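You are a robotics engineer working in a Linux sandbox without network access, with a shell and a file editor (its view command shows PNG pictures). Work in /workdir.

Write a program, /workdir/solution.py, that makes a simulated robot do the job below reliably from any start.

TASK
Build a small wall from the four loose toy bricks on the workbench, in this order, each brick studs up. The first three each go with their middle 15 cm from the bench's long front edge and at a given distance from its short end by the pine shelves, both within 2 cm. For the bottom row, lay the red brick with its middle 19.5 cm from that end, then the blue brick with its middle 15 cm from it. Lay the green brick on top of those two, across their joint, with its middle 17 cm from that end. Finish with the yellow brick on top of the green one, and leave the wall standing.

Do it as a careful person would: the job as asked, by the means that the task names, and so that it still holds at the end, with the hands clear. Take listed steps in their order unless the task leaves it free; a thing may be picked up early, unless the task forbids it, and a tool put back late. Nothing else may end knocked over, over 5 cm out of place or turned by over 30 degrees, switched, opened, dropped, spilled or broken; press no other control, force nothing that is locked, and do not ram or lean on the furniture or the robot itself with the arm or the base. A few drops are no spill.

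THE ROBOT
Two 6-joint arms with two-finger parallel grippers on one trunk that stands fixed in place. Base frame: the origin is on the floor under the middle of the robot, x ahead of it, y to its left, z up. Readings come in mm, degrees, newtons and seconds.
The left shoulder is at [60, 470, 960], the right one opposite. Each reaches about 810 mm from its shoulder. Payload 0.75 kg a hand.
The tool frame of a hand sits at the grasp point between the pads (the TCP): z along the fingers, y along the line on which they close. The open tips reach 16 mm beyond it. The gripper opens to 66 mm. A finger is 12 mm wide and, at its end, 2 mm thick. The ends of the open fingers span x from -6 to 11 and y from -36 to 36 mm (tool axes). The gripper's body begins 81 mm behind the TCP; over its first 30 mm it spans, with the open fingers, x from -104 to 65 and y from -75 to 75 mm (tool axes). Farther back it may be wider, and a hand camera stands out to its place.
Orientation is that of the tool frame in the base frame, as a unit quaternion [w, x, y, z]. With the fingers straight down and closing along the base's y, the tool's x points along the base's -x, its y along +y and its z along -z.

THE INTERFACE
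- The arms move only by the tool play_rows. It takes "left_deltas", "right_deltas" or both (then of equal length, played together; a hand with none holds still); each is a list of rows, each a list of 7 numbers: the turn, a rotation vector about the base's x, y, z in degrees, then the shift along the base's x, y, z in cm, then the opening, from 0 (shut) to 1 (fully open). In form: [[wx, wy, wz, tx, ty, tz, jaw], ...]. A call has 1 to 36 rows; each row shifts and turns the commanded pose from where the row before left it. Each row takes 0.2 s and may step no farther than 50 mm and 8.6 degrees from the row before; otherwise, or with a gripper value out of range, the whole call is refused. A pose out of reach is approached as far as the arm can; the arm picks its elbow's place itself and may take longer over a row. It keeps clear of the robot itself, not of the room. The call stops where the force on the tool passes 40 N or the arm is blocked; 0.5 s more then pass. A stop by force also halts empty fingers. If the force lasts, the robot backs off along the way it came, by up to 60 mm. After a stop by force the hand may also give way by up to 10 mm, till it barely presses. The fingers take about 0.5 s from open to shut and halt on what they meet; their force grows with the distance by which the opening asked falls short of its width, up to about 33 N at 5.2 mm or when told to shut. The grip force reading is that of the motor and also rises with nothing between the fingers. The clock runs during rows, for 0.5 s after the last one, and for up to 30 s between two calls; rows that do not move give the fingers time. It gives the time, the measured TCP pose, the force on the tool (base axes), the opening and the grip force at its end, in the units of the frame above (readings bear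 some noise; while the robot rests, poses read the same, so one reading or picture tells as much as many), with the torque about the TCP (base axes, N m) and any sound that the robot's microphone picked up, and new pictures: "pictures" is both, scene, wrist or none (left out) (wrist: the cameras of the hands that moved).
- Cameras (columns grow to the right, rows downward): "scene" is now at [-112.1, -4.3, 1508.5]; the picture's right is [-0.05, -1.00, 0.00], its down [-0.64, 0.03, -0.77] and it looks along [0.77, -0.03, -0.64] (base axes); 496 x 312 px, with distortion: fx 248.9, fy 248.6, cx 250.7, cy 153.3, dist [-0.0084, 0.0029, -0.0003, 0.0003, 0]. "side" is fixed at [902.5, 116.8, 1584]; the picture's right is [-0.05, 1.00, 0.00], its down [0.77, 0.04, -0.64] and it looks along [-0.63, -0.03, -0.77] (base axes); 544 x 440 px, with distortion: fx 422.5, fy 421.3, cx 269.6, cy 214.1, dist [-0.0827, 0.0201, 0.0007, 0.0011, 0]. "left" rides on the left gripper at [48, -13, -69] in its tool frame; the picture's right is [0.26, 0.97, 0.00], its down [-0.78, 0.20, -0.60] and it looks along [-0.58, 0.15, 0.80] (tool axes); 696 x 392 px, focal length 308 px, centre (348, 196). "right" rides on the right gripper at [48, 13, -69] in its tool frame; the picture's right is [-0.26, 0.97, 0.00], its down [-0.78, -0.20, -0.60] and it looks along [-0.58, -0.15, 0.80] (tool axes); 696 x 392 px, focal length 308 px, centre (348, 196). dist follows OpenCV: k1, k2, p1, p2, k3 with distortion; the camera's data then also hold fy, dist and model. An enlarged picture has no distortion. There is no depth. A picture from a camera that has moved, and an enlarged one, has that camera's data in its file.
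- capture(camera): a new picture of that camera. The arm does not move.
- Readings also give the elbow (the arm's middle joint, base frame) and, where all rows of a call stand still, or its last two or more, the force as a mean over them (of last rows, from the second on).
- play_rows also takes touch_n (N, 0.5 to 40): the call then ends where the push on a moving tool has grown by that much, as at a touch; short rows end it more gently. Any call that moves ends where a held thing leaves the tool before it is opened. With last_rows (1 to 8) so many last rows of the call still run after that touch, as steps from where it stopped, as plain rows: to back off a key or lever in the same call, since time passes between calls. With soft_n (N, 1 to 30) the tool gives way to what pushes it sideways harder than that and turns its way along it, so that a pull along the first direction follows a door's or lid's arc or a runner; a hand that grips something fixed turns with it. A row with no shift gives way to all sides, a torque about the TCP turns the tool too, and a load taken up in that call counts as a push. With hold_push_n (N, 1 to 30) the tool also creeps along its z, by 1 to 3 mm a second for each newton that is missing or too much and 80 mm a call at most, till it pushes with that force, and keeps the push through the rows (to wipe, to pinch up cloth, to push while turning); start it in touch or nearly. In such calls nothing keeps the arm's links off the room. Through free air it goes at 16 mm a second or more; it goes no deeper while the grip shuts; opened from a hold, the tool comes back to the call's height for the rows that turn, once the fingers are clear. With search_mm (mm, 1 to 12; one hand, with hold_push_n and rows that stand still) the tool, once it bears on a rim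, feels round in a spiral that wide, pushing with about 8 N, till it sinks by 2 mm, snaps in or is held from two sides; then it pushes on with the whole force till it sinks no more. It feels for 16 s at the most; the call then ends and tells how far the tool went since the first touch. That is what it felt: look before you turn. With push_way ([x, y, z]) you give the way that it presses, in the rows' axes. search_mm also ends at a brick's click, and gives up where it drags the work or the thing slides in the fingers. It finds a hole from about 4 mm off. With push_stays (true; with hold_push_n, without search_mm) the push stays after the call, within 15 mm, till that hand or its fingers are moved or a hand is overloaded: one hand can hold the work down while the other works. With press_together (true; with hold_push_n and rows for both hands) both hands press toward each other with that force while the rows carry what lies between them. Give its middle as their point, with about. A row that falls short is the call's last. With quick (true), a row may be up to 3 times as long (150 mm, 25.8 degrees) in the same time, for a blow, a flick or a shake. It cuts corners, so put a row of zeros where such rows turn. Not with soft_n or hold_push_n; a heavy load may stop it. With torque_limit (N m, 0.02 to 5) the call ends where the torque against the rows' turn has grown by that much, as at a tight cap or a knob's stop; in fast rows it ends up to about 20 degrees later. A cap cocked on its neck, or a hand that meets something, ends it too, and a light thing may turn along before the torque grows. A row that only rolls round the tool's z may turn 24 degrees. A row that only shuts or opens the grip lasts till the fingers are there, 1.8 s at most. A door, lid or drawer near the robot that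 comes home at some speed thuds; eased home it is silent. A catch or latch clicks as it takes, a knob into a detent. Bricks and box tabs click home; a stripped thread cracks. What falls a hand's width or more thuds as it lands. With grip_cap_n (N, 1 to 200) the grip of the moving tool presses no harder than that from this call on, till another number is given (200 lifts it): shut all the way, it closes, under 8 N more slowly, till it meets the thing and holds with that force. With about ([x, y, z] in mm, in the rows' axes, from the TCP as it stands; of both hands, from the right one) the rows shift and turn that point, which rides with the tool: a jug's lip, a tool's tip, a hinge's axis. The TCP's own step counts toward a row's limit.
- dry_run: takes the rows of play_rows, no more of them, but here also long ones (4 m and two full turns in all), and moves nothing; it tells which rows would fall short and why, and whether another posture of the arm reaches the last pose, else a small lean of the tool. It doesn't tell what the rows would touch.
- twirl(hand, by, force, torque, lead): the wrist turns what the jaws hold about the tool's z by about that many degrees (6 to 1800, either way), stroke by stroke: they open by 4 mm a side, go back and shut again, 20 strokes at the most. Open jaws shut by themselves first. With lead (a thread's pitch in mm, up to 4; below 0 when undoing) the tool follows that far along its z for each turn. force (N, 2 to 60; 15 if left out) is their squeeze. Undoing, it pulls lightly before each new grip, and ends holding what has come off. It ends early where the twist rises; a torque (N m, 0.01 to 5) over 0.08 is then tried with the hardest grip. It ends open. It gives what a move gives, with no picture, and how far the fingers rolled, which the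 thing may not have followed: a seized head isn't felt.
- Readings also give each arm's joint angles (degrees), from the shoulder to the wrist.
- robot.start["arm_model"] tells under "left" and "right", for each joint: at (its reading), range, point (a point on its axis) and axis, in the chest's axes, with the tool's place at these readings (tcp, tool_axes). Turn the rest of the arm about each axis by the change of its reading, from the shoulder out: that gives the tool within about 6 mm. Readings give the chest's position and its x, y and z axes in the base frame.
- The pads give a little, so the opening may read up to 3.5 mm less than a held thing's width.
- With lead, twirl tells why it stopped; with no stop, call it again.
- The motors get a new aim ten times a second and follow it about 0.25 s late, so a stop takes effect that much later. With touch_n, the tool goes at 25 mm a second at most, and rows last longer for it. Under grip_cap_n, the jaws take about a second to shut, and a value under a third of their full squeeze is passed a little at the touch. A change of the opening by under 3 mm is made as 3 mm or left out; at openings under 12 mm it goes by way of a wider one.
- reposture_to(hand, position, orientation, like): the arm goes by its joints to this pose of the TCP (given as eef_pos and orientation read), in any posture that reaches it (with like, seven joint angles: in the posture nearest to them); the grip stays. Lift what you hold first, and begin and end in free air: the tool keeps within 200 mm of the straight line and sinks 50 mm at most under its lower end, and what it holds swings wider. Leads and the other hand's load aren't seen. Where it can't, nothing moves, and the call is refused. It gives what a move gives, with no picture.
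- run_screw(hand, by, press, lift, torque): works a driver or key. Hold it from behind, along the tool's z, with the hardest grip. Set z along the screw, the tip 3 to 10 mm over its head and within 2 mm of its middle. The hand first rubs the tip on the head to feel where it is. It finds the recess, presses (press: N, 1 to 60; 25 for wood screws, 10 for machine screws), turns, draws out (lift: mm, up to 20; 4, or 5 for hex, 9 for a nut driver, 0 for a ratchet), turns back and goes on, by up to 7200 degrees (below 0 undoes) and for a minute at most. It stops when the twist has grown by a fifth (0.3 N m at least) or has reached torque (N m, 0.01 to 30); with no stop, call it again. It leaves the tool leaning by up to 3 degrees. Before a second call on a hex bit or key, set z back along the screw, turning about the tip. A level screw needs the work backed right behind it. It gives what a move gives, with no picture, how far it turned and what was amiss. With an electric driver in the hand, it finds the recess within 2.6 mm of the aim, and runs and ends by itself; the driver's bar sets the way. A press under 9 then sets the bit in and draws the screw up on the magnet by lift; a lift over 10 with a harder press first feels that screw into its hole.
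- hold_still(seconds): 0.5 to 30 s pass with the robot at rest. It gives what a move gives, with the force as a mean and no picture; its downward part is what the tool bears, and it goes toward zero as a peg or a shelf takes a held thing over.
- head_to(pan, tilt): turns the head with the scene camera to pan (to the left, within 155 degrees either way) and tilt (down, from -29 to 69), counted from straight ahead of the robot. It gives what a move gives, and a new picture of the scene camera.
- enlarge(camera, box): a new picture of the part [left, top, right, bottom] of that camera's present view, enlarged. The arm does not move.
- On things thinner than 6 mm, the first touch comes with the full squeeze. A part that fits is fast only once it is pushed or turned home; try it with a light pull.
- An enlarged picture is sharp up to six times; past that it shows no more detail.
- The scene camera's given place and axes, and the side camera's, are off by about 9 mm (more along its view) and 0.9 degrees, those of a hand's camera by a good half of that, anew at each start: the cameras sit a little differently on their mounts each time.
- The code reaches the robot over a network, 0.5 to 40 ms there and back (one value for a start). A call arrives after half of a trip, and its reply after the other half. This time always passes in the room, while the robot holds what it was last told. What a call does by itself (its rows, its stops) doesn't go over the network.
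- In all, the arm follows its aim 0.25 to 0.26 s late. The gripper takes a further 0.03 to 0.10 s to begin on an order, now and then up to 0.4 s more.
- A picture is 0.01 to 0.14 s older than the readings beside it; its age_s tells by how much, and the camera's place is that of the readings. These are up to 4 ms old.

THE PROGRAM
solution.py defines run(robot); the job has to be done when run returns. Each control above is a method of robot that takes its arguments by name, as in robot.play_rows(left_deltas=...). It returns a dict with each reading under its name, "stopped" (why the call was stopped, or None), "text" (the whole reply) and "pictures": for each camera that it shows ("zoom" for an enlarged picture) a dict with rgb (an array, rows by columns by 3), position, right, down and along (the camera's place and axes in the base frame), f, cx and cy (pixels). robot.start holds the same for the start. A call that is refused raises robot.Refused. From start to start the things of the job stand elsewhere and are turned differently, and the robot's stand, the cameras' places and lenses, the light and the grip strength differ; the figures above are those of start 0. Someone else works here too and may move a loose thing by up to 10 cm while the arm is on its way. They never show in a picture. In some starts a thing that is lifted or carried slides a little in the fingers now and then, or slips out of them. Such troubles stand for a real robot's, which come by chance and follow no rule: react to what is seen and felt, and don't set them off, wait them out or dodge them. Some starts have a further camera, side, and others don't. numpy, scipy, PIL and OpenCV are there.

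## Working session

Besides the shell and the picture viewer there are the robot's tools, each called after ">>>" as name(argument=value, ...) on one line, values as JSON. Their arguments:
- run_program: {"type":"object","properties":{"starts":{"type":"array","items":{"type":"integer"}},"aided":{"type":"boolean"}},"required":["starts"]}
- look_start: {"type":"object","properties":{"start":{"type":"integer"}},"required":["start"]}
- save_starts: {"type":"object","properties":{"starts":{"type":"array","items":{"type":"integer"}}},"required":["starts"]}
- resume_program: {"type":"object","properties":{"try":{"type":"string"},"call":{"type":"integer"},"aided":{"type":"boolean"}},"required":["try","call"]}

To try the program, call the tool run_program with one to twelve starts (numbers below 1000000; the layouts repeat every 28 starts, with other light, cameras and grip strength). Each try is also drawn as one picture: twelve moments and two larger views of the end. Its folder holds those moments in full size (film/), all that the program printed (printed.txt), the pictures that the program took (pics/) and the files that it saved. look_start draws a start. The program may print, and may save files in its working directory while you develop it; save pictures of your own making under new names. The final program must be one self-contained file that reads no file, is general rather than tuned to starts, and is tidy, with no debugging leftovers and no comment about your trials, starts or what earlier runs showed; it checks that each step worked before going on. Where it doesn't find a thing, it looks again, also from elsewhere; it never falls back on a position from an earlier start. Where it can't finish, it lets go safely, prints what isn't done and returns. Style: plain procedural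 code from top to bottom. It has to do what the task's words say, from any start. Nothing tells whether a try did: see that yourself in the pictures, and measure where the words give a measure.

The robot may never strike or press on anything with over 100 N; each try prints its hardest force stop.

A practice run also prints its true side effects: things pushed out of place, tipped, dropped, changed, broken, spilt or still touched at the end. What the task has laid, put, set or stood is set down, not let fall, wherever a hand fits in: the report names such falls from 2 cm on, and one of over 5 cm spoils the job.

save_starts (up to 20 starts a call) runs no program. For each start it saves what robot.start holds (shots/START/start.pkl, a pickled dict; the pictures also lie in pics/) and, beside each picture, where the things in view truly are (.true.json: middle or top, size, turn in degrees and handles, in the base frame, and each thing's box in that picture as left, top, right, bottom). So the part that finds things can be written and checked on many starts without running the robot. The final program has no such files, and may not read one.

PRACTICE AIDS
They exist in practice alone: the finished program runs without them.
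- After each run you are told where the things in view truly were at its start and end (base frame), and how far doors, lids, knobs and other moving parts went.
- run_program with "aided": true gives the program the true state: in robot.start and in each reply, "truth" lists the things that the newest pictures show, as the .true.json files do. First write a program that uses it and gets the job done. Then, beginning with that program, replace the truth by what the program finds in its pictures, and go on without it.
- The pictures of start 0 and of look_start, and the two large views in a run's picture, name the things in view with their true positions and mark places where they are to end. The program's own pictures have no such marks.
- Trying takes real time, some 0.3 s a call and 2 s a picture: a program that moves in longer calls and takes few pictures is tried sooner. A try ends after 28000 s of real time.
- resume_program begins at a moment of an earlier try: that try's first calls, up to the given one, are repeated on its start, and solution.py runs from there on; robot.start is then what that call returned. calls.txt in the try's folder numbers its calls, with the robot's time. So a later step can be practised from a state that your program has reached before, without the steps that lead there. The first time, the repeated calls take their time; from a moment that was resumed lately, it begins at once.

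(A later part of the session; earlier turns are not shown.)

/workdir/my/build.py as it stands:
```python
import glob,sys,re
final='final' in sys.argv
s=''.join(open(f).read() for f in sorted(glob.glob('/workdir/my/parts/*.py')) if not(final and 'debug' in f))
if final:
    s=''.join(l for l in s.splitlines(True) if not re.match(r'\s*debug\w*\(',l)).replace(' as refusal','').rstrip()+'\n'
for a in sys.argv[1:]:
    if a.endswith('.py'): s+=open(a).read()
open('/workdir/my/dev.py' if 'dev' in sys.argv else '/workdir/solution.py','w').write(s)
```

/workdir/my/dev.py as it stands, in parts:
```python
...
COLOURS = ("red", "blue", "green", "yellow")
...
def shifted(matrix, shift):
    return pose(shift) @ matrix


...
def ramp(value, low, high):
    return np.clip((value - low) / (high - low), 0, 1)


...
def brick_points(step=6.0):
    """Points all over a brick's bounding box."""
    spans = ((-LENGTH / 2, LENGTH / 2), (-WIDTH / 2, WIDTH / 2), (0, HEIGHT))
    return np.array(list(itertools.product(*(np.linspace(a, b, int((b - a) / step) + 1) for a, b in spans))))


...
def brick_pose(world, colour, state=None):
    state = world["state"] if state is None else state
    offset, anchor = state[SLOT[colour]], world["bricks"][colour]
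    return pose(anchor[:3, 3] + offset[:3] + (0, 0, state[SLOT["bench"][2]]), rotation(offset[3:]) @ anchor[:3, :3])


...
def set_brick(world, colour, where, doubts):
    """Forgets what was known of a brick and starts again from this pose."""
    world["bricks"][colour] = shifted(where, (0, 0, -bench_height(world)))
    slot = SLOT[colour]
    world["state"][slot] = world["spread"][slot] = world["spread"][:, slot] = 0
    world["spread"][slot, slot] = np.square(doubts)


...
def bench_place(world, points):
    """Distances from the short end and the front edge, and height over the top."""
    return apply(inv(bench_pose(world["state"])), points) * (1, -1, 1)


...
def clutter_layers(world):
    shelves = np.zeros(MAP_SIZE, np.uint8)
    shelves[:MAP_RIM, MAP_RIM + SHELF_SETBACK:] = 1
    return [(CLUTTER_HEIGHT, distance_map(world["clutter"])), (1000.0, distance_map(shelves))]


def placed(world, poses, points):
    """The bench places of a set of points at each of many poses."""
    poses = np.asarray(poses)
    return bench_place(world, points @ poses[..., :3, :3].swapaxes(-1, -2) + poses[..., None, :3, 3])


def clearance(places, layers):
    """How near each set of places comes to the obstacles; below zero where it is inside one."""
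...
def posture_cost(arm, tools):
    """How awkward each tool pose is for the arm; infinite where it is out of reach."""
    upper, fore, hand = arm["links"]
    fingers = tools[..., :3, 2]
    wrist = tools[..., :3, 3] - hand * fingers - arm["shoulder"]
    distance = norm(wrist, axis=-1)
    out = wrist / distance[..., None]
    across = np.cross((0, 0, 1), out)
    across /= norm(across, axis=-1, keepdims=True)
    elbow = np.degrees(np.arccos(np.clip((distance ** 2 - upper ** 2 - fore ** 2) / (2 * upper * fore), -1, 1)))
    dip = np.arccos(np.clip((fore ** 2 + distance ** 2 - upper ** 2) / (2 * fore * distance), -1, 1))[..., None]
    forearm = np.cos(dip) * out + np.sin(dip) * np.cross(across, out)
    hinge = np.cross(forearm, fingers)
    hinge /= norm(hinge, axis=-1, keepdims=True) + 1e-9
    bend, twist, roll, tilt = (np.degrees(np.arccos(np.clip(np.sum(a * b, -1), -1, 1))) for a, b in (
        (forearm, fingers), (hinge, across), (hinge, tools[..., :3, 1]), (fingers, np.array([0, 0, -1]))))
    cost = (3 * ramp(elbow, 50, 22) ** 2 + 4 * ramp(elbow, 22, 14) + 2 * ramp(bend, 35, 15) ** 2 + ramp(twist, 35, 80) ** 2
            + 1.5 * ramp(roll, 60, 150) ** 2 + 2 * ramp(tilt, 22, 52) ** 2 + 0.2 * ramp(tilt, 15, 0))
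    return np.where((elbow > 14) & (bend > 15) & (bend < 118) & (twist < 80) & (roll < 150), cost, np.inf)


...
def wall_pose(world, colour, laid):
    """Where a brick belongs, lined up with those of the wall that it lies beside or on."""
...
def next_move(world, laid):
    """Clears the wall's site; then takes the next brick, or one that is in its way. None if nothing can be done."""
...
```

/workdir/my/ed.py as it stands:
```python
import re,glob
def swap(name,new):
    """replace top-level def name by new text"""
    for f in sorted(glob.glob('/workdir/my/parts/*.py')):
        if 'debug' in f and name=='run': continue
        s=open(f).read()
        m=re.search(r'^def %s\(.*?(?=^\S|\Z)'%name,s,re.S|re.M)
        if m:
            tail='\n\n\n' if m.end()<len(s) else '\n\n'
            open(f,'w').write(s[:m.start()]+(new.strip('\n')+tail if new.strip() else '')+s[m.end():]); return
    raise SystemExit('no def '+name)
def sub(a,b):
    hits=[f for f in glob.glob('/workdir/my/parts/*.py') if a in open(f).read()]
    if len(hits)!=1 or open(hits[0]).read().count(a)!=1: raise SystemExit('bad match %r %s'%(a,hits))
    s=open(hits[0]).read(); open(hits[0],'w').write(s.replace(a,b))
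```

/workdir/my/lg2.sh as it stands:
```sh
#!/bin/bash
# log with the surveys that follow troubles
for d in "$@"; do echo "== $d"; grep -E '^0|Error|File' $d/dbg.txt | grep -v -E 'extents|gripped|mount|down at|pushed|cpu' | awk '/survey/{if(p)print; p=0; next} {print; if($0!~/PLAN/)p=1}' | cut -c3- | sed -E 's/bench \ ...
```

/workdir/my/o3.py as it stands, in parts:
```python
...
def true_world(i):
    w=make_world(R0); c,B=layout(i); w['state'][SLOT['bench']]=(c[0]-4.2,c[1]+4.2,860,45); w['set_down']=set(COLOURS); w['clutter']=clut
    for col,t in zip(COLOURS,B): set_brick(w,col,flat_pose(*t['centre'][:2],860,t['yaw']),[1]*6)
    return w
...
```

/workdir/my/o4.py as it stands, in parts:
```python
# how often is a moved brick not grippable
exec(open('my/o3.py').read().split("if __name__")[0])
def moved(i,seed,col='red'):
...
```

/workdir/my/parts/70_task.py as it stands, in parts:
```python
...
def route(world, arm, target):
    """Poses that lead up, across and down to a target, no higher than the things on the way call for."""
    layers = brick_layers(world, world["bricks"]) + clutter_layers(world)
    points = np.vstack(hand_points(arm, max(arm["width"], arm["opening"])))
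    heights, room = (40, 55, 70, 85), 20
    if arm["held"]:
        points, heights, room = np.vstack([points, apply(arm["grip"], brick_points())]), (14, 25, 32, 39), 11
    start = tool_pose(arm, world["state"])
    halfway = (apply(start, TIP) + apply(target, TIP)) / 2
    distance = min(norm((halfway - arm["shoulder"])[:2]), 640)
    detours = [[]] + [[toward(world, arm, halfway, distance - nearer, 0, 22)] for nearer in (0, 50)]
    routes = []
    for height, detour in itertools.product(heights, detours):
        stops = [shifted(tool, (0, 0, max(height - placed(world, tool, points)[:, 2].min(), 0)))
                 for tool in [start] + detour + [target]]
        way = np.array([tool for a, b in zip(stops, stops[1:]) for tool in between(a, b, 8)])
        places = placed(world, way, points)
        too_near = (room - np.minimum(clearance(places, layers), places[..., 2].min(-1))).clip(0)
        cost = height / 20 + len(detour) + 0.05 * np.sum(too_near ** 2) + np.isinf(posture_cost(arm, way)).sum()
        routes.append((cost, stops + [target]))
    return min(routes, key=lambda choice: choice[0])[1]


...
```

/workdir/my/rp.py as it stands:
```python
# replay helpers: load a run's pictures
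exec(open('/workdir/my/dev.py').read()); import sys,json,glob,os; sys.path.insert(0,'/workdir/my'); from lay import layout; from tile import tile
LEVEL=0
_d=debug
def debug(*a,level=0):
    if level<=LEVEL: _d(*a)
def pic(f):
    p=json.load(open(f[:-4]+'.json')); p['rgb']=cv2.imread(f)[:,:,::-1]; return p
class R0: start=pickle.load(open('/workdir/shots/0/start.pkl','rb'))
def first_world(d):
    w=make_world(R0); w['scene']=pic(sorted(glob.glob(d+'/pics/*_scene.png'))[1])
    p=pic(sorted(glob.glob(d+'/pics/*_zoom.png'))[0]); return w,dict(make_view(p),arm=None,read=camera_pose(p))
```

>>> run_program(starts=[1109,9,1108,21,1040,37,1028,1107,1098,1070])

```text
start 1109: the program ran to its end; ended at 313 s after 197 calls; force stops 0; side effects: none; picture: runs/035_start1109/film.png
truly, at the start (base frame, mm): building block middle [606.0, 202.0, 867.0], turned 173.0 degrees; bare front strip of the workbench top [1131.0, 679.0, 860.0], turned -135.0 degrees; building block middle [561.0, -21.0, 867.0], turned 90.0 degrees; building block middle [509.0, 165.0, 867.0], turned 57.0 degrees; building block middle [486.0, 81.0, 867.0], turned -61.0 degrees; wood screw middle [583.0, -166.0, 898.0], slid to 0.0 (shut 0.0, open 15.0); batten with a screw middle [583.0, -166.0, 877.0], turned -135.0 degrees; orange-banded battery pack middle [624.0, -58.0, 885.0], turned -135.0 degrees; cordless driver trigger middle [675.0, -135.0, 885.0], slid to -0.0 (shut 0.0, open 8.0); cordless driver chuck middle [659.0, -211.0, 885.0], turned to 0.0 degrees (shut 0.0, open 360.0); cordless driver middle [674.0, -129.0, 885.0], turned -135.0 degrees
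truly, at the end (base frame, mm): building block middle [543.0, 57.0, 867.0], turned -135.0 degrees; bare front strip of the workbench top [1131.0, 679.0, 860.0], turned -135.0 degrees; building block middle [512.0, 25.0, 867.0], turned -135.0 degrees; building block middle [529.0, 40.0, 881.0], turned 45.0 degrees; building block middle [530.0, 39.0, 895.0], turned -135.0 degrees; wood screw middle [583.0, -166.0, 898.0], slid to 0.0 (shut 0.0, open 15.0); batten with a screw middle [583.0, -166.0, 877.0], turned -135.0 degrees; cordless driver chuck middle [659.0, -211.0, 885.0], turned to 0.0 degrees (shut 0.0, open 360.0)
truly, parts that move: wood screw slides from 0 (shut) to 15 (open) mm: 0 at the start, 0 to 0 on the way, 0 at the end; cordless driver trigger slides from 0 (shut) to 8 (open) mm: -0 at the start, -0 to -0 on the way, -0 at the end; cordless driver chuck turns from 0 (shut) to 360 (open) degrees: 0 at the start, 0 to 0 on the way, 0 at the end; battery charger drain key slides from 0 (shut) to 3 (open) mm: -0 at the start, -0 to -0 on the way, -0 at the end; bench drawer marked drivers slides from 0 (shut) to 464 (open) mm: 0 at the start, 0 to 0 on the way, 0 at the end; battery tester test key slides from 0 (shut) to 3 (open) mm: -0 at the start, -0 to -0 on the way, -0 at the end
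red: row 1, 19.5 cm from the end, 14.9 cm from the front
blue: row 1, 15.0 cm from the end, 15.1 cm from the front
green: row 2, 17.3 cm from the end, 15.2 cm from the front
yellow: row 3, 17.3 cm from the end, 15.3 cm from the front

start 9: the program ran to its end; ended at 288 s after 184 calls; force stops 0; side effects: none; picture: runs/035_start9/film.png
truly, at the start (base frame, mm): building block middle [607.0, 122.0, 867.0], turned 55.0 degrees; bare front strip of the workbench top [1131.0, 679.0, 860.0], turned -135.0 degrees; building block middle [465.0, -81.0, 867.0], turned 78.0 degrees; building block middle [518.0, 134.0, 867.0], turned 178.0 degrees; building block middle [414.0, 69.0, 867.0], turned 49.0 degrees; wood screw middle [583.0, -166.0, 898.0], slid to 0.0 (shut 0.0, open 15.0); batten with a screw middle [583.0, -166.0, 877.0], turned -135.0 degrees; orange-banded battery pack middle [624.0, -58.0, 885.0], turned -135.0 degrees; cordless driver chuck middle [659.0, -211.0, 885.0], turned to 0.0 degrees (shut 0.0, open 360.0)
truly, at the end (base frame, mm): building block middle [544.0, 56.0, 867.0], turned 45.0 degrees; bare front strip of the workbench top [1131.0, 679.0, 860.0], turned -135.0 degrees; building block middle [513.0, 23.0, 867.0], turned -134.0 degrees; building block middle [529.0, 38.0, 881.0], turned -135.0 degrees; building block middle [530.0, 38.0, 895.0], turned 45.0 degrees; wood screw middle [583.0, -166.0, 898.0], slid to 0.0 (shut 0.0, open 15.0); batten with a screw middle [583.0, -166.0, 877.0], turned -135.0 degrees; building block middle [580.0, -570.0, 1091.0], turned -137.0 degrees; building block middle [545.0, -609.0, 1091.0], turned -139.0 degrees; building block middle [508.0, -648.0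, 1091.0], turned -144.0 degrees; cordless driver chuck middle [659.0, -211.0, 885.0], turned to 0.0 degrees (shut 0.0, open 360.0)
truly, parts that move: wood screw slides from 0 (shut) to 15 (open) mm: 0 at the start, 0 to 0 on the way, 0 at the end; cordless driver chuck turns from 0 (shut) to 360 (open) degrees: 0 at the start, 0 to 0 on the way, 0 at the end; cordless driver trigger slides from 0 (shut) to 8 (open) mm: -0 at the start, -0 to -0 on the way, -0 at the end; battery charger drain key slides from 0 (shut) to 3 (open) mm: -0 at the start, -0 to -0 on the way, -0 at the end; bench drawer marked drivers slides from 0 (shut) to 464 (open) mm: 0 at the start, 0 to 0 on the way, 0 at the end
red: row 1, 19.5 cm from the end, 15.1 cm from the front
blue: row 1, 14.9 cm from the end, 15.3 cm from the front
green: row 2, 17.1 cm from the end, 15.4 cm from the front
yellow: row 3, 17.2 cm from the end, 15.4 cm from the front

start 1108: the program ran to its end; ended at 241 s after 150 calls; force stops 0; side effects: none; picture: runs/035_start1108/film.png
truly, at the start (base frame, mm): building block middle [614.0, 156.0, 867.0], turned 104.0 degrees; bare front strip of the workbench top [1167.0, 643.0, 860.0], turned -135.0 degrees; building block middle [566.0, -115.0, 867.0], turned 150.0 degrees; building block middle [684.0, 135.0, 867.0], turned -89.0 degrees; building block middle [460.0, -40.0, 867.0], turned -132.0 degrees; wood screw middle [619.0, -202.0, 898.0], slid to 0.0 (shut 0.0, open 15.0); batten with a screw middle [619.0, -202.0, 877.0], turned -135.0 degrees; orange-banded battery pack middle [659.0, -94.0, 885.0], turned -135.0 degrees
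truly, at the end (base frame, mm): building block middle [578.0, 21.0, 867.0], turned 45.0 degrees; bare front strip of the workbench top [1167.0, 643.0, 860.0], turned -135.0 degrees; building block middle [548.0, -10.0, 867.0], turned -135.0 degrees; building block middle [564.0, 4.0, 881.0], turned -135.0 degrees; building block middle [564.0, 3.0, 895.0], turned -135.0 degrees; wood screw middle [619.0, -202.0, 898.0], slid to 0.0 (shut 0.0, open 15.0); batten with a screw middle [619.0, -202.0, 877.0], turned -135.0 degrees
truly, parts that move: wood screw slides from 0 (shut) to 15 (open) mm: 0 at the start, 0 to 0 on the way, 0 at the end; bench drawer marked drivers slides from 0 (shut) to 464 (open) mm: 0 at the start, 0 to 0 on the way, 0 at the end; battery charger drain key slides from 0 (shut) to 3 (open) mm: -0 at the start, -0 to -0 on the way, -0 at the end; cordless driver trigger slides from 0 (shut) to 8 (open) mm: -0 at the start, -0 to -0 on the way, -0 at the end; cordless driver chuck turns from 0 (shut) to 360 (open) degrees: 0 at the start, 0 to 0 on the way, 0 at the end; battery tester test key slides from 0 (shut) to 3 (open) mm: -0 at the start, -0 to -0 on the way, -0 at the end
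red: row 1, 19.4 cm from the end, 15.1 cm from the front
blue: row 1, 15.1 cm from the end, 15.1 cm from the front
green: row 2, 17.2 cm from the end, 15.2 cm from the front
yellow: row 3, 17.2 cm from the end, 15.3 cm from the front

start 21: the program ran to its end; ended at 205 s after 134 calls; force stops 0; side effects: none; picture: runs/035_start21/film.png
truly, at the start (base frame, mm): building block middle [449.0, 117.0, 867.0], turned 18.0 degrees; building block middle [408.0, -9.0, 867.0], turned -108.0 degrees; building block middle [396.0, 126.0, 867.0], turned 39.0 degrees; building block middle [378.0, 48.0, 867.0], turned 49.0 degrees; wood screw middle [548.0, -131.0, 898.0], slid to 0.0 (shut 0.0, open 15.0); batten with a screw middle [548.0, -131.0, 877.0], turned -135.0 degrees; orange-banded battery pack middle [589.0, -23.0, 885.0], turned -135.0 degrees; cordless driver chuck middle [624.0, -175.0, 885.0], turned to 0.0 degrees (shut 0.0, open 360.0); cordless driver trigger middle [640.0, -100.0, 885.0], slid to -0.0 (shut 0.0, open 8.0); cordless driver middle [638.0, -94.0, 885.0], turned -135.0 degrees; white-banded battery pack middle [689.0, -251.0, 880.0], turned -135.0 degrees
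truly, at the end (base frame, mm): building block middle [508.0, 92.0, 867.0], turned 45.0 degrees; bare front strip of the workbench top [1096.0, 714.0, 860.0], turned -135.0 degrees; building block middle [477.0, 58.0, 867.0], turned -135.0 degrees; building block middle [494.0, 74.0, 881.0], turned 45.0 degrees; building block middle [494.0, 74.0, 895.0], turned 45.0 degrees; wood screw middle [548.0, -131.0, 898.0], slid to 0.0 (shut 0.0, open 15.0); batten with a screw middle [548.0, -131.0, 877.0], turned -135.0 degrees; cordless driver chuck middle [624.0, -175.0, 885.0], turned to 0.0 degrees (shut 0.0, open 360.0); building block middle [538.0, -603.0, 1091.0], turned -125.0 degrees; building block middle [508.0, -570.0, 811.0], turned -126.0 degrees; building block middle [469.0, -608.0, 811.0], turned -142.0 degrees; building block middle [545.0, -536.0, 811.0], turned -136.0 degrees; building block middle [611.0, -526.0, 1091.0], turned -145.0 degrees
truly, parts that move: wood screw slides from 0 (shut) to 15 (open) mm: 0 at the start, 0 to 0 on the way, 0 at the end; cordless driver chuck turns from 0 (shut) to 360 (open) degrees: 0 at the start, 0 to 0 on the way, 0 at the end; cordless driver trigger slides from 0 (shut) to 8 (open) mm: -0 at the start, -0 to -0 on the way, -0 at the end; bench drawer marked drivers slides from 0 (shut) to 464 (open) mm: 0 at the start, 0 to 0 on the way, 0 at the end; battery charger drain key slides from 0 (shut) to 3 (open) mm: -0 at the start, -0 to -0 on the way, -0 at the end
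red: row 1, 19.5 cm from the end, 15.1 cm from the front
blue: row 1, 15.0 cm from the end, 15.2 cm from the front
green: row 2, 17.3 cm from the end, 15.3 cm from the front
yellow: row 3, 17.3 cm from the end, 15.3 cm from the front

start 1040: the program ran to its end; ended at 252 s after 160 calls; force stops 0; side effects: none; picture: runs/035_start1040/film.png
truly, at the start (base frame, mm): building block middle [643.0, 171.0, 867.0], turned -21.0 degrees; bare front strip of the workbench top [1131.0, 679.0, 860.0], turned -135.0 degrees; building block middle [449.0, 26.0, 867.0], turned 179.0 degrees; building block middle [443.0, 92.0, 867.0], turned 29.0 degrees; building block middle [387.0, 42.0, 867.0], turned -149.0 degrees; wood screw middle [583.0, -166.0, 898.0], slid to 0.0 (shut 0.0, open 15.0); batten with a screw middle [583.0, -166.0, 877.0], turned -135.0 degrees; orange-banded battery pack middle [624.0, -58.0, 885.0], turned -135.0 degrees; cordless driver trigger middle [675.0, -135.0, 885.0], slid to -0.0 (shut 0.0, open 8.0); cordless driver chuck middle [659.0, -211.0, 885.0], turned to 0.0 degrees (shut 0.0, open 360.0); cordless driver middle [674.0, -129.0, 885.0], turned -135.0 degrees
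truly, at the end (base frame, mm): building block middle [544.0, 55.0, 867.0], turned 45.0 degrees; bare front strip of the workbench top [1131.0, 679.0, 860.0], turned -135.0 degrees; building block middle [513.0, 21.0, 867.0], turned -135.0 degrees; building block middle [532.0, 36.0, 881.0], turned 45.0 degrees; building block middle [530.0, 35.0, 895.0], turned -135.0 degrees; wood screw middle [583.0, -166.0, 898.0], slid to 0.0 (shut 0.0, open 15.0); batten with a screw middle [583.0, -166.0, 877.0], turned -135.0 degrees; cordless driver chuck middle [659.0, -211.0, 885.0], turned to 0.0 degrees (shut 0.0, open 360.0)
truly, parts that move: wood screw slides from 0 (shut) to 15 (open) mm: 0 at the start, 0 to 0 on the way, 0 at the end; cordless driver trigger slides from 0 (shut) to 8 (open) mm: -0 at the start, -0 to -0 on the way, -0 at the end; cordless driver chuck turns from 0 (shut) to 360 (open) degrees: 0 at the start, 0 to 0 on the way, 0 at the end; bench drawer marked drivers slides from 0 (shut) to 464 (open) mm: 0 at the start, 0 to 0 on the way, 0 at the end; battery charger drain key slides from 0 (shut) to 3 (open) mm: -0 at the start, -0 to -0 on the way, -0 at the end; battery tester test key slides from 0 (shut) to 3 (open) mm: -0 at the start, -0 to -0 on the way, -0 at the end
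red: row 1, 19.5 cm from the end, 15.3 cm from the front
blue: row 1, 14.8 cm from the end, 15.5 cm from the front
green: row 2, 17.2 cm from the end, 15.7 cm from the front
yellow: row 3, 17.1 cm from the end, 15.7 cm from the front

start 37: the program ran to its end; ended at 215 s after 138 calls; force stops 0; side effects: none; picture: runs/035_start37/film.png
truly, at the start (base frame, mm): building block middle [607.0, 122.0, 867.0], turned 55.0 degrees; building block middle [465.0, -81.0, 867.0], turned 78.0 degrees; building block middle [518.0, 134.0, 867.0], turned 178.0 degrees; building block middle [414.0, 69.0, 867.0], turned 49.0 degrees; wood screw middle [583.0, -166.0, 898.0], slid to 0.0 (shut 0.0, open 15.0); batten with a screw middle [583.0, -166.0, 877.0], turned -135.0 degrees; orange-banded battery pack middle [624.0, -58.0, 885.0], turned -135.0 degrees
truly, at the end (base frame, mm): building block middle [545.0, 57.0, 867.0], turned 45.0 degrees; bare front strip of the workbench top [1131.0, 679.0, 860.0], turned -135.0 degrees; building block middle [514.0, 26.0, 867.0], turned 44.0 degrees; building block middle [534.0, 39.0, 881.0], turned -132.0 degrees; building block middle [534.0, 38.0, 895.0], turned 45.0 degrees; wood screw middle [583.0, -166.0, 898.0], slid to 0.0 (shut 0.0, open 15.0); batten with a screw middle [583.0, -166.0, 877.0], turned -135.0 degrees; cordless driver chuck middle [659.0, -211.0, 885.0], turned to 0.0 degrees (shut 0.0, open 360.0)
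truly, parts that move: wood screw slides from 0 (shut) to 15 (open) mm: 0 at the start, 0 to 0 on the way, 0 at the end; cordless driver chuck turns from 0 (shut) to 360 (open) degrees: 0 at the start, 0 to 0 on the way, 0 at the end; battery charger drain key slides from 0 (shut) to 3 (open) mm: -0 at the start, -0 to -0 on the way, -0 at the end; bench drawer marked drivers slides from 0 (shut) to 464 (open) mm: 0 at the start, 0 to 0 on the way, 0 at the end; cordless driver trigger slides from 0 (shut) to 8 (open) mm: -0 at the start, -0 to -0 on the way, -0 at the end
red: row 1, 19.6 cm from the end, 15.1 cm from the front
blue: row 1, 15.2 cm from the end, 15.2 cm from the front
green: row 2, 17.6 cm from the end, 15.5 cm from the front
yellow: row 3, 17.5 cm from the end, 15.6 cm from the front

start 1028: the program ran to its end; ended at 341 s after 204 calls; force stops 0; side effects: none; picture: runs/035_start1028/film.png
truly, at the start (base frame, mm): building block middle [617.0, 21.0, 867.0], turned -79.0 degrees; bare front strip of the workbench top [1131.0, 679.0, 860.0], turned -135.0 degrees; building block middle [532.0, -49.0, 867.0], turned 112.0 degrees; building block middle [506.0, 133.0, 867.0], turned 56.0 degrees; building block middle [432.0, 11.0, 867.0], turned -119.0 degrees; wood screw middle [583.0, -166.0, 898.0], slid to 0.0 (shut 0.0, open 15.0); batten with a screw middle [583.0, -166.0, 877.0], turned -135.0 degrees; orange-banded battery pack middle [624.0, -58.0, 885.0], turned -135.0 degrees
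truly, at the end (base frame, mm): building block middle [547.0, 57.0, 867.0], turned -135.0 degrees; bare front strip of the workbench top [1131.0, 679.0, 860.0], turned -135.0 degrees; building block middle [514.0, 25.0, 867.0], turned -135.0 degrees; building block middle [530.0, 41.0, 881.0], turned 45.0 degrees; building block middle [532.0, 41.0, 895.0], turned -135.0 degrees; wood screw middle [583.0, -166.0, 898.0], slid to 0.0 (shut 0.0, open 15.0); batten with a screw middle [583.0, -166.0, 877.0], turned -135.0 degrees; cordless driver chuck middle [659.0, -211.0, 885.0], turned to 0.0 degrees (shut 0.0, open 360.0)
truly, parts that move: wood screw slides from 0 (shut) to 15 (open) mm: 0 at the start, 0 to 0 on the way, 0 at the end; cordless driver chuck turns from 0 (shut) to 360 (open) degrees: 0 at the start, 0 to 0 on the way, 0 at the end; cordless driver trigger slides from 0 (shut) to 8 (open) mm: -0 at the start, -0 to -0 on the way, -0 at the end; bench drawer marked drivers slides from 0 (shut) to 464 (open) mm: 0 at the start, 0 to 0 on the way, 0 at the end; battery charger drain key slides from 0 (shut) to 3 (open) mm: -0 at the start, -0 to -0 on the way, -0 at the end; battery tester test key slides from 0 (shut) to 3 (open) mm: -0 at the start, -0 to -0 on the way, -0 at the end
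red: row 1, 19.7 cm from the end, 15.2 cm from the front
blue: row 1, 15.1 cm from the end, 15.1 cm from the front
green: row 2, 17.3 cm from the end, 15.1 cm from the front
yellow: row 3, 17.4 cm from the end, 15.2 cm from the front

start 1107: the program ran to its end; ended at 220 s after 143 calls; force stops 0; side effects: none; picture: runs/035_start1107/film.png
truly, at the start (base frame, mm): building block middle [523.0, 164.0, 867.0], turned -98.0 degrees; bare front strip of the workbench top [1096.0, 714.0, 860.0], turned -135.0 degrees; building block middle [503.0, -1.0, 867.0], turned 179.0 degrees; building block middle [438.0, 142.0, 867.0], turned -172.0 degrees; building block middle [410.0, 83.0, 867.0], turned -75.0 degrees; wood screw middle [548.0, -131.0, 898.0], slid to 0.0 (shut 0.0, open 15.0); batten with a screw middle [548.0, -131.0, 877.0], turned -135.0 degrees; orange-banded battery pack middle [589.0, -23.0, 885.0], turned -135.0 degrees; cordless driver chuck middle [624.0, -175.0, 885.0], turned to 0.0 degrees (shut 0.0, open 360.0); cordless driver trigger middle [640.0, -100.0, 885.0], slid to -0.0 (shut 0.0, open 8.0); cordless driver middle [638.0, -94.0, 885.0], turned -135.0 degrees
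truly, at the end (base frame, mm): building block middle [510.0, 89.0, 867.0], turned -135.0 degrees; bare front strip of the workbench top [1096.0, 714.0, 860.0], turned -135.0 degrees; building block middle [478.0, 56.0, 867.0], turned -135.0 degrees; building block middle [496.0, 71.0, 881.0], turned -135.0 degrees; building block middle [496.0, 71.0, 895.0], turned -135.0 degrees; wood screw middle [548.0, -131.0, 898.0], slid to 0.0 (shut 0.0, open 15.0); batten with a screw middle [548.0, -131.0, 877.0], turned -135.0 degrees; cordless driver chuck middle [624.0, -175.0, 885.0], turned to 0.0 degrees (shut 0.0, open 360.0); building block middle [538.0, -603.0, 1091.0], turned -125.0 degrees; building block middle [545.0, -536.0, 811.0], turned -136.0 degrees; building block middle [611.0, -526.0, 1091.0], turned -145.0 degrees; yellow block tray middle [569.0, -598.0, 1100.0], turned -135.0 degrees
truly, parts that move: wood screw slides from 0 (shut) to 15 (open) mm: 0 at the start, 0 to 0 on the way, 0 at the end; cordless driver chuck turns from 0 (shut) to 360 (open) degrees: 0 at the start, 0 to 0 on the way, 0 at the end; cordless driver trigger slides from 0 (shut) to 8 (open) mm: -0 at the start, -0 to -0 on the way, -0 at the end; bench drawer marked drivers slides from 0 (shut) to 464 (open) mm: 0 at the start, 0 to 0 on the way, 0 at the end; battery charger drain key slides from 0 (shut) to 3 (open) mm: -0 at the start, -0 to -0 on the way, -0 at the end
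red: row 1, 19.5 cm from the end, 15.4 cm from the front
blue: row 1, 14.9 cm from the end, 15.4 cm from the front
green: row 2, 17.2 cm from the end, 15.6 cm from the front
yellow: row 3, 17.2 cm from the end, 15.7 cm from the front

start 1098: the program ran to its end; ended at 242 s after 149 calls; force stops 0; side effects: none; picture: runs/035_start1098/film.png
truly, at the start (base frame, mm): building block middle [642.0, 79.0, 867.0], turned -111.0 degrees; building block middle [473.0, -60.0, 867.0], turned 159.0 degrees; building block middle [598.0, 264.0, 867.0], turned 164.0 degrees; building block middle [437.0, 55.0, 867.0], turned -17.0 degrees; wood screw middle [583.0, -166.0, 898.0], slid to 0.0 (shut 0.0, open 15.0); batten with a screw middle [583.0, -166.0, 877.0], turned -135.0 degrees; orange-banded battery pack middle [624.0, -58.0, 885.0], turned -135.0 degrees; cordless driver trigger middle [675.0, -135.0, 885.0], slid to -0.0 (shut 0.0, open 8.0); cordless driver chuck middle [659.0, -211.0, 885.0], turned to 0.0 degrees (shut 0.0, open 360.0); cordless driver middle [674.0, -129.0, 885.0], turned -135.0 degrees
truly, at the end (base frame, mm): building block middle [544.0, 56.0, 867.0], turned -136.0 degrees; bare front strip of the workbench top [1131.0, 679.0, 860.0], turned -135.0 degrees; building block middle [513.0, 26.0, 867.0], turned -135.0 degrees; building block middle [529.0, 40.0, 881.0], turned -135.0 degrees; building block middle [531.0, 39.0, 895.0], turned 45.0 degrees; wood screw middle [583.0, -166.0, 898.0], slid to 0.0 (shut 0.0, open 15.0); batten with a screw middle [583.0, -166.0, 877.0], turned -135.0 degrees; cordless driver chuck middle [659.0, -211.0, 885.0], turned to 0.0 degrees (shut 0.0, open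 360.0)
truly, parts that move: wood screw slides from 0 (shut) to 15 (open) mm: 0 at the start, 0 to 0 on the way, 0 at the end; cordless driver trigger slides from 0 (shut) to 8 (open) mm: -0 at the start, -0 to -0 on the way, -0 at the end; cordless driver chuck turns from 0 (shut) to 360 (open) degrees: 0 at the start, 0 to 0 on the way, 0 at the end; battery charger drain key slides from 0 (shut) to 3 (open) mm: -0 at the start, -0 to -0 on the way, -0 at the end; bench drawer marked drivers slides from 0 (shut) to 464 (open) mm: 0 at the start, 0 to 0 on the way, 0 at the end
red: row 1, 19.5 cm from the end, 15.2 cm from the front
blue: row 1, 15.1 cm from the end, 15.0 cm from the front
green: row 2, 17.3 cm from the end, 15.2 cm from the front
yellow: row 3, 17.4 cm from the end, 15.4 cm from the front

start 1070: the program ran to its end; ended at 248 s after 155 calls; force stops 0; side effects: none; picture: runs/035_start1070/film.png
truly, at the start (base frame, mm): building block middle [642.0, 79.0, 867.0], turned -111.0 degrees; bare front strip of the workbench top [1131.0, 679.0, 860.0], turned -135.0 degrees; building block middle [473.0, -60.0, 867.0], turned 159.0 degrees; building block middle [598.0, 264.0, 867.0], turned 164.0 degrees; building block middle [437.0, 55.0, 867.0], turned -17.0 degrees; wood screw middle [583.0, -166.0, 898.0], slid to 0.0 (shut 0.0, open 15.0); batten with a screw middle [583.0, -166.0, 877.0], turned -135.0 degrees; orange-banded battery pack middle [624.0, -58.0, 885.0], turned -135.0 degrees; cordless driver chuck middle [659.0, -211.0, 885.0], turned to 0.0 degrees (shut 0.0, open 360.0); cordless driver trigger middle [675.0, -135.0, 885.0], slid to -0.0 (shut 0.0, open 8.0)
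truly, at the end (base frame, mm): building block middle [546.0, 56.0, 867.0], turned -136.0 degrees; bare front strip of the workbench top [1131.0, 679.0, 860.0], turned -135.0 degrees; building block middle [515.0, 24.0, 867.0], turned -135.0 degrees; building block middle [532.0, 38.0, 881.0], turned -135.0 degrees; building block middle [531.0, 38.0, 895.0], turned 45.0 degrees; wood screw middle [583.0, -166.0, 898.0], slid to 0.0 (shut 0.0, open 15.0); batten with a screw middle [583.0, -166.0, 877.0], turned -135.0 degrees; cordless driver chuck middle [659.0, -211.0, 885.0], turned to 0.0 degrees (shut 0.0, open 360.0)
truly, parts that move: wood screw slides from 0 (shut) to 15 (open) mm: 0 at the start, 0 to 0 on the way, 0 at the end; cordless driver chuck turns from 0 (shut) to 360 (open) degrees: 0 at the start, 0 to 0 on the way, 0 at the end; cordless driver trigger slides from 0 (shut) to 8 (open) mm: -0 at the start, -0 to -0 on the way, -0 at the end; battery charger drain key slides from 0 (shut) to 3 (open) mm: -0 at the start, -0 to -0 on the way, -0 at the end; bench drawer marked drivers slides from 0 (shut) to 464 (open) mm: 0 at the start, 0 to 0 on the way, 0 at the end
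red: row 1, 19.7 cm from the end, 15.3 cm from the front
blue: row 1, 15.2 cm from the end, 15.3 cm from the front
green: row 2, 17.4 cm from the end, 15.5 cm from the front
yellow: row 3, 17.3 cm from the end, 15.5 cm from the front
```

```bash
cd /workdir && cp solution.py my/good_035.py; my/lg2.sh runs/035_* | grep -v -E 'PLAN [0-9]'; grep -h 'mount.*None' runs/035_*/dbg.txt runs/028_*/dbg.txt; for d in runs/035_*; do echo -n "$(grep -m1 survey $d/dbg.txt | grep -o '\[' | wc -l) "; done
```

```text
== runs/035_start1028
== runs/035_start1040
== runs/035_start1070
194 REFOUND yellow [66 47 0 ] 0
194 PICK: seen True [-29 -49 13 0 0 0]
194 MOVE FAILED None 66.0
202 survey 62 r [196 152 0 ] -1/0 b [151 153 0] -0/0 g [173 153 14 ] 0/0 y [37 30 0 ] -60/0
== runs/035_start1098
== runs/035_start1107
 32 REFOUND red [316 89 0 ] 0
 32 PICK: seen True [-18 58 4 0 0 -1]
 32 MOVE FAILED None 66.0
 39 survey 17 r [314 90 0 ] 39/0 b [125 212 0 ] -46/0 g [181 63 0 ] -37/0 y [119 86 0 ] 60/0
== runs/035_start1108
142 PICK: seen False [ 0 0 0 0 0 0]
142 MOVE FAILED None 65.6
149 survey 48 r [194 150 0 ] -0/0 b [151 150 0 ] 0/0 g [269 122 0 ] 34/0 y [ 67 109 0 ] 3/0
177 grip change [0 0 -3 1 0 0] width 38.8
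200 survey 60 r [194 150 0 ] 0/0 b [151 150 0 ] 0/0 g [172 151 14 ] 0/0 y [ 67 109 0 ] 3/0
== runs/035_start1109
== runs/035_start21
== runs/035_start37
== runs/035_start9
 95 REFOUND blue [ 38 243 0 ] 0
 95 PICK: seen True [ 24 -42 -15 0 0 -1]
 95 MOVE FAILED None 32.5
104 survey 36 r [194 151 0 ] -0/0 b [ 38 243 0 ] 35/0 g [231 77 0 ] -47/0 y [111 49 0 ] 4/0
5 5 5 5 5 5 5 5 5 5 
```

```bash
cd /workdir && cat > my/t_f.py <<'E'
import glob,re,numpy as np
D=[]
for d in glob.glob('runs/028_*')+glob.glob('runs/035_*'):
    J=None
    for l in open(d+'/dbg.txt'):
        if ' J ' in l: J=eval(re.match(r'.* J (.*) off',l).group(1))
        elif 'settle' in l:
            f=np.array(re.findall(r'\[([^]]*)\]',l)[1].split(),float); D.append((J[2],np.linalg.norm(f),int(d.split('start')[1])))
D=np.array(D)
for a in range(10,100,5):
    m=(D[:,0]>=a)&(D[:,0]<a+5)
    if m.any(): print(a,m.sum(),np.percentile(D[m,1],[50,90,100]).round(),sorted(set(D[m,2].astype(int).tolist())) if a<45 else '')
E
python3 my/t_f.py
```

```text
30 3 [35. 35. 35.] [82]
35 1 [29. 29. 29.] [76]
40 15 [32. 33. 34.] [76, 78, 82, 83, 1108, 1109]
45 19 [29. 32. 33.] 
50 29 [28. 30. 31.] 
55 71 [25. 27. 28.] 
60 66 [22. 25. 26.] 
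65 49 [21. 23. 24.] 
70 34 [19. 20. 22.] 
75 13 [18. 20. 20.] 
80 22 [17. 19. 21.] 
85 16 [17. 18. 19.] 
90 26 [15. 17. 18.] 
95 8 [15. 16. 16.] 
```

```bash
cd /workdir && python3 - <<'E'
import sys; sys.path.insert(0,'my')
from ed import *
sub("3 * ramp(elbow, 50, 22) ** 2 + 4 * ramp(elbow, 22, 14)","3 * ramp(elbow, 50, 22) ** 2 + 12 * ramp(elbow, 34, 14)")
E
python3 my/build.py dev; cat > my/o5.py <<'E'
exec(open('my/o3.py').read().split("def one")[0])
def one(k):
    rng=np.random.default_rng(k)
    for n in range(1,10000):
        i=rng.integers(28); w=WS[i]; c=COLOURS[rng.integers(4)]; a=rng.uniform(0,7); p=shifted(brick_pose(w,c),np.r_[rng.uniform(55,100)*np.array([np.cos(a),np.sin(a)]),0])
        pl=placed(w,p,brick_points()); d=min(norm(p[:3,3]-A['shoulder']) for A in w['arms'])
        if pl[:,:2].min()<10 or clearance(pl,CL)<5 or min(norm(brick_pose(w,o)[:3,3]-p[:3,3]) for o in COLOURS if o!=c)<50: continue
        N[0]+=1
        if d>715: break
    w=true_world(i); set_brick(w,c,p,[1]*6); laid=[]
    for o in COLOURS[:COLOURS.index(c)]: set_brick(w,o,wall_pose(w,o,laid),[1]*6); laid.append(o)
    q=next_move(w,laid); el=None
    if q:
        t=brick_pose(w,q['colour'])@q['grasp']; A=q['arm']; u,f,h=A['links']; D=norm(t[:3,3]-h*t[:3,2]-A['shoulder']); el=round(np.degrees(np.arccos((D*D-u*u-f*f)/2/u/f)))
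    n=N[0]; N[0]=0
    return n,int(i),c[0],round(d),bench_place(w,p[:3,3])[:2].round().tolist(),el,q and ('sweep' if 'push' in q else round(q['cost']))
WS=[true_world(i) for i in range(28)]; CL=clutter_layers(WS[0]); N=[0]
from multiprocessing import Pool
R=Pool().map(one,range(80)); print('moves',sum(r[0] for r in R))
for r in sorted(R,key=lambda r:r[3]): print('%d:%s/%s'%(r[3],r[5],r[6]),end=' ')
E
time python3 my/o5.py
```

```text
moves 777
717:35/11 717:37/6 718:34/11 718:37/12 719:37/11 720:40/7 722:34/12 723:37/5 724:38/6 724:36/5 725:35/5 725:37/5 726:22/24 726:40/7 726:37/6 726:33/10 726:34/6 728:35/6 729:34/11 729:34/6 730:37/11 732:34/11 732:33/7 733:36/7 733:37/7 734:34/11 735:33/7 737:36/8 737:32/13 738:33/17 738:34/7 739:33/8 739:38/11 741:33/19 742:36/16 742:35/8 743:35/12 743:36/18 744:35/8 745:35/14 745:33/8 747:36/18 747:34/14 747:33/19 748:30/14 748:34/14 750:26/24 753:34/17 753:31/14 754:26/16 754:33/13 754:35/11 757:36/17 757:25/17 760:25/16 761:32/18 761:35/17 762:33/21 762:33/21 762:51/3 763:32/22 763:34/17 764:29/17 765:32/13 767:27/17 768:28/17 772:31/21 773:23/24 775:19/28 775:31/19 778:25/sweep 781:26/sweep 786:16/sweep 788:23/sweep 793:15/sweep 796:None/None 798:None/None 803:None/None 816:None/None 816:None/None 
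real	3m14.700s
user	6m3.133s
sys	0m1.812s
```

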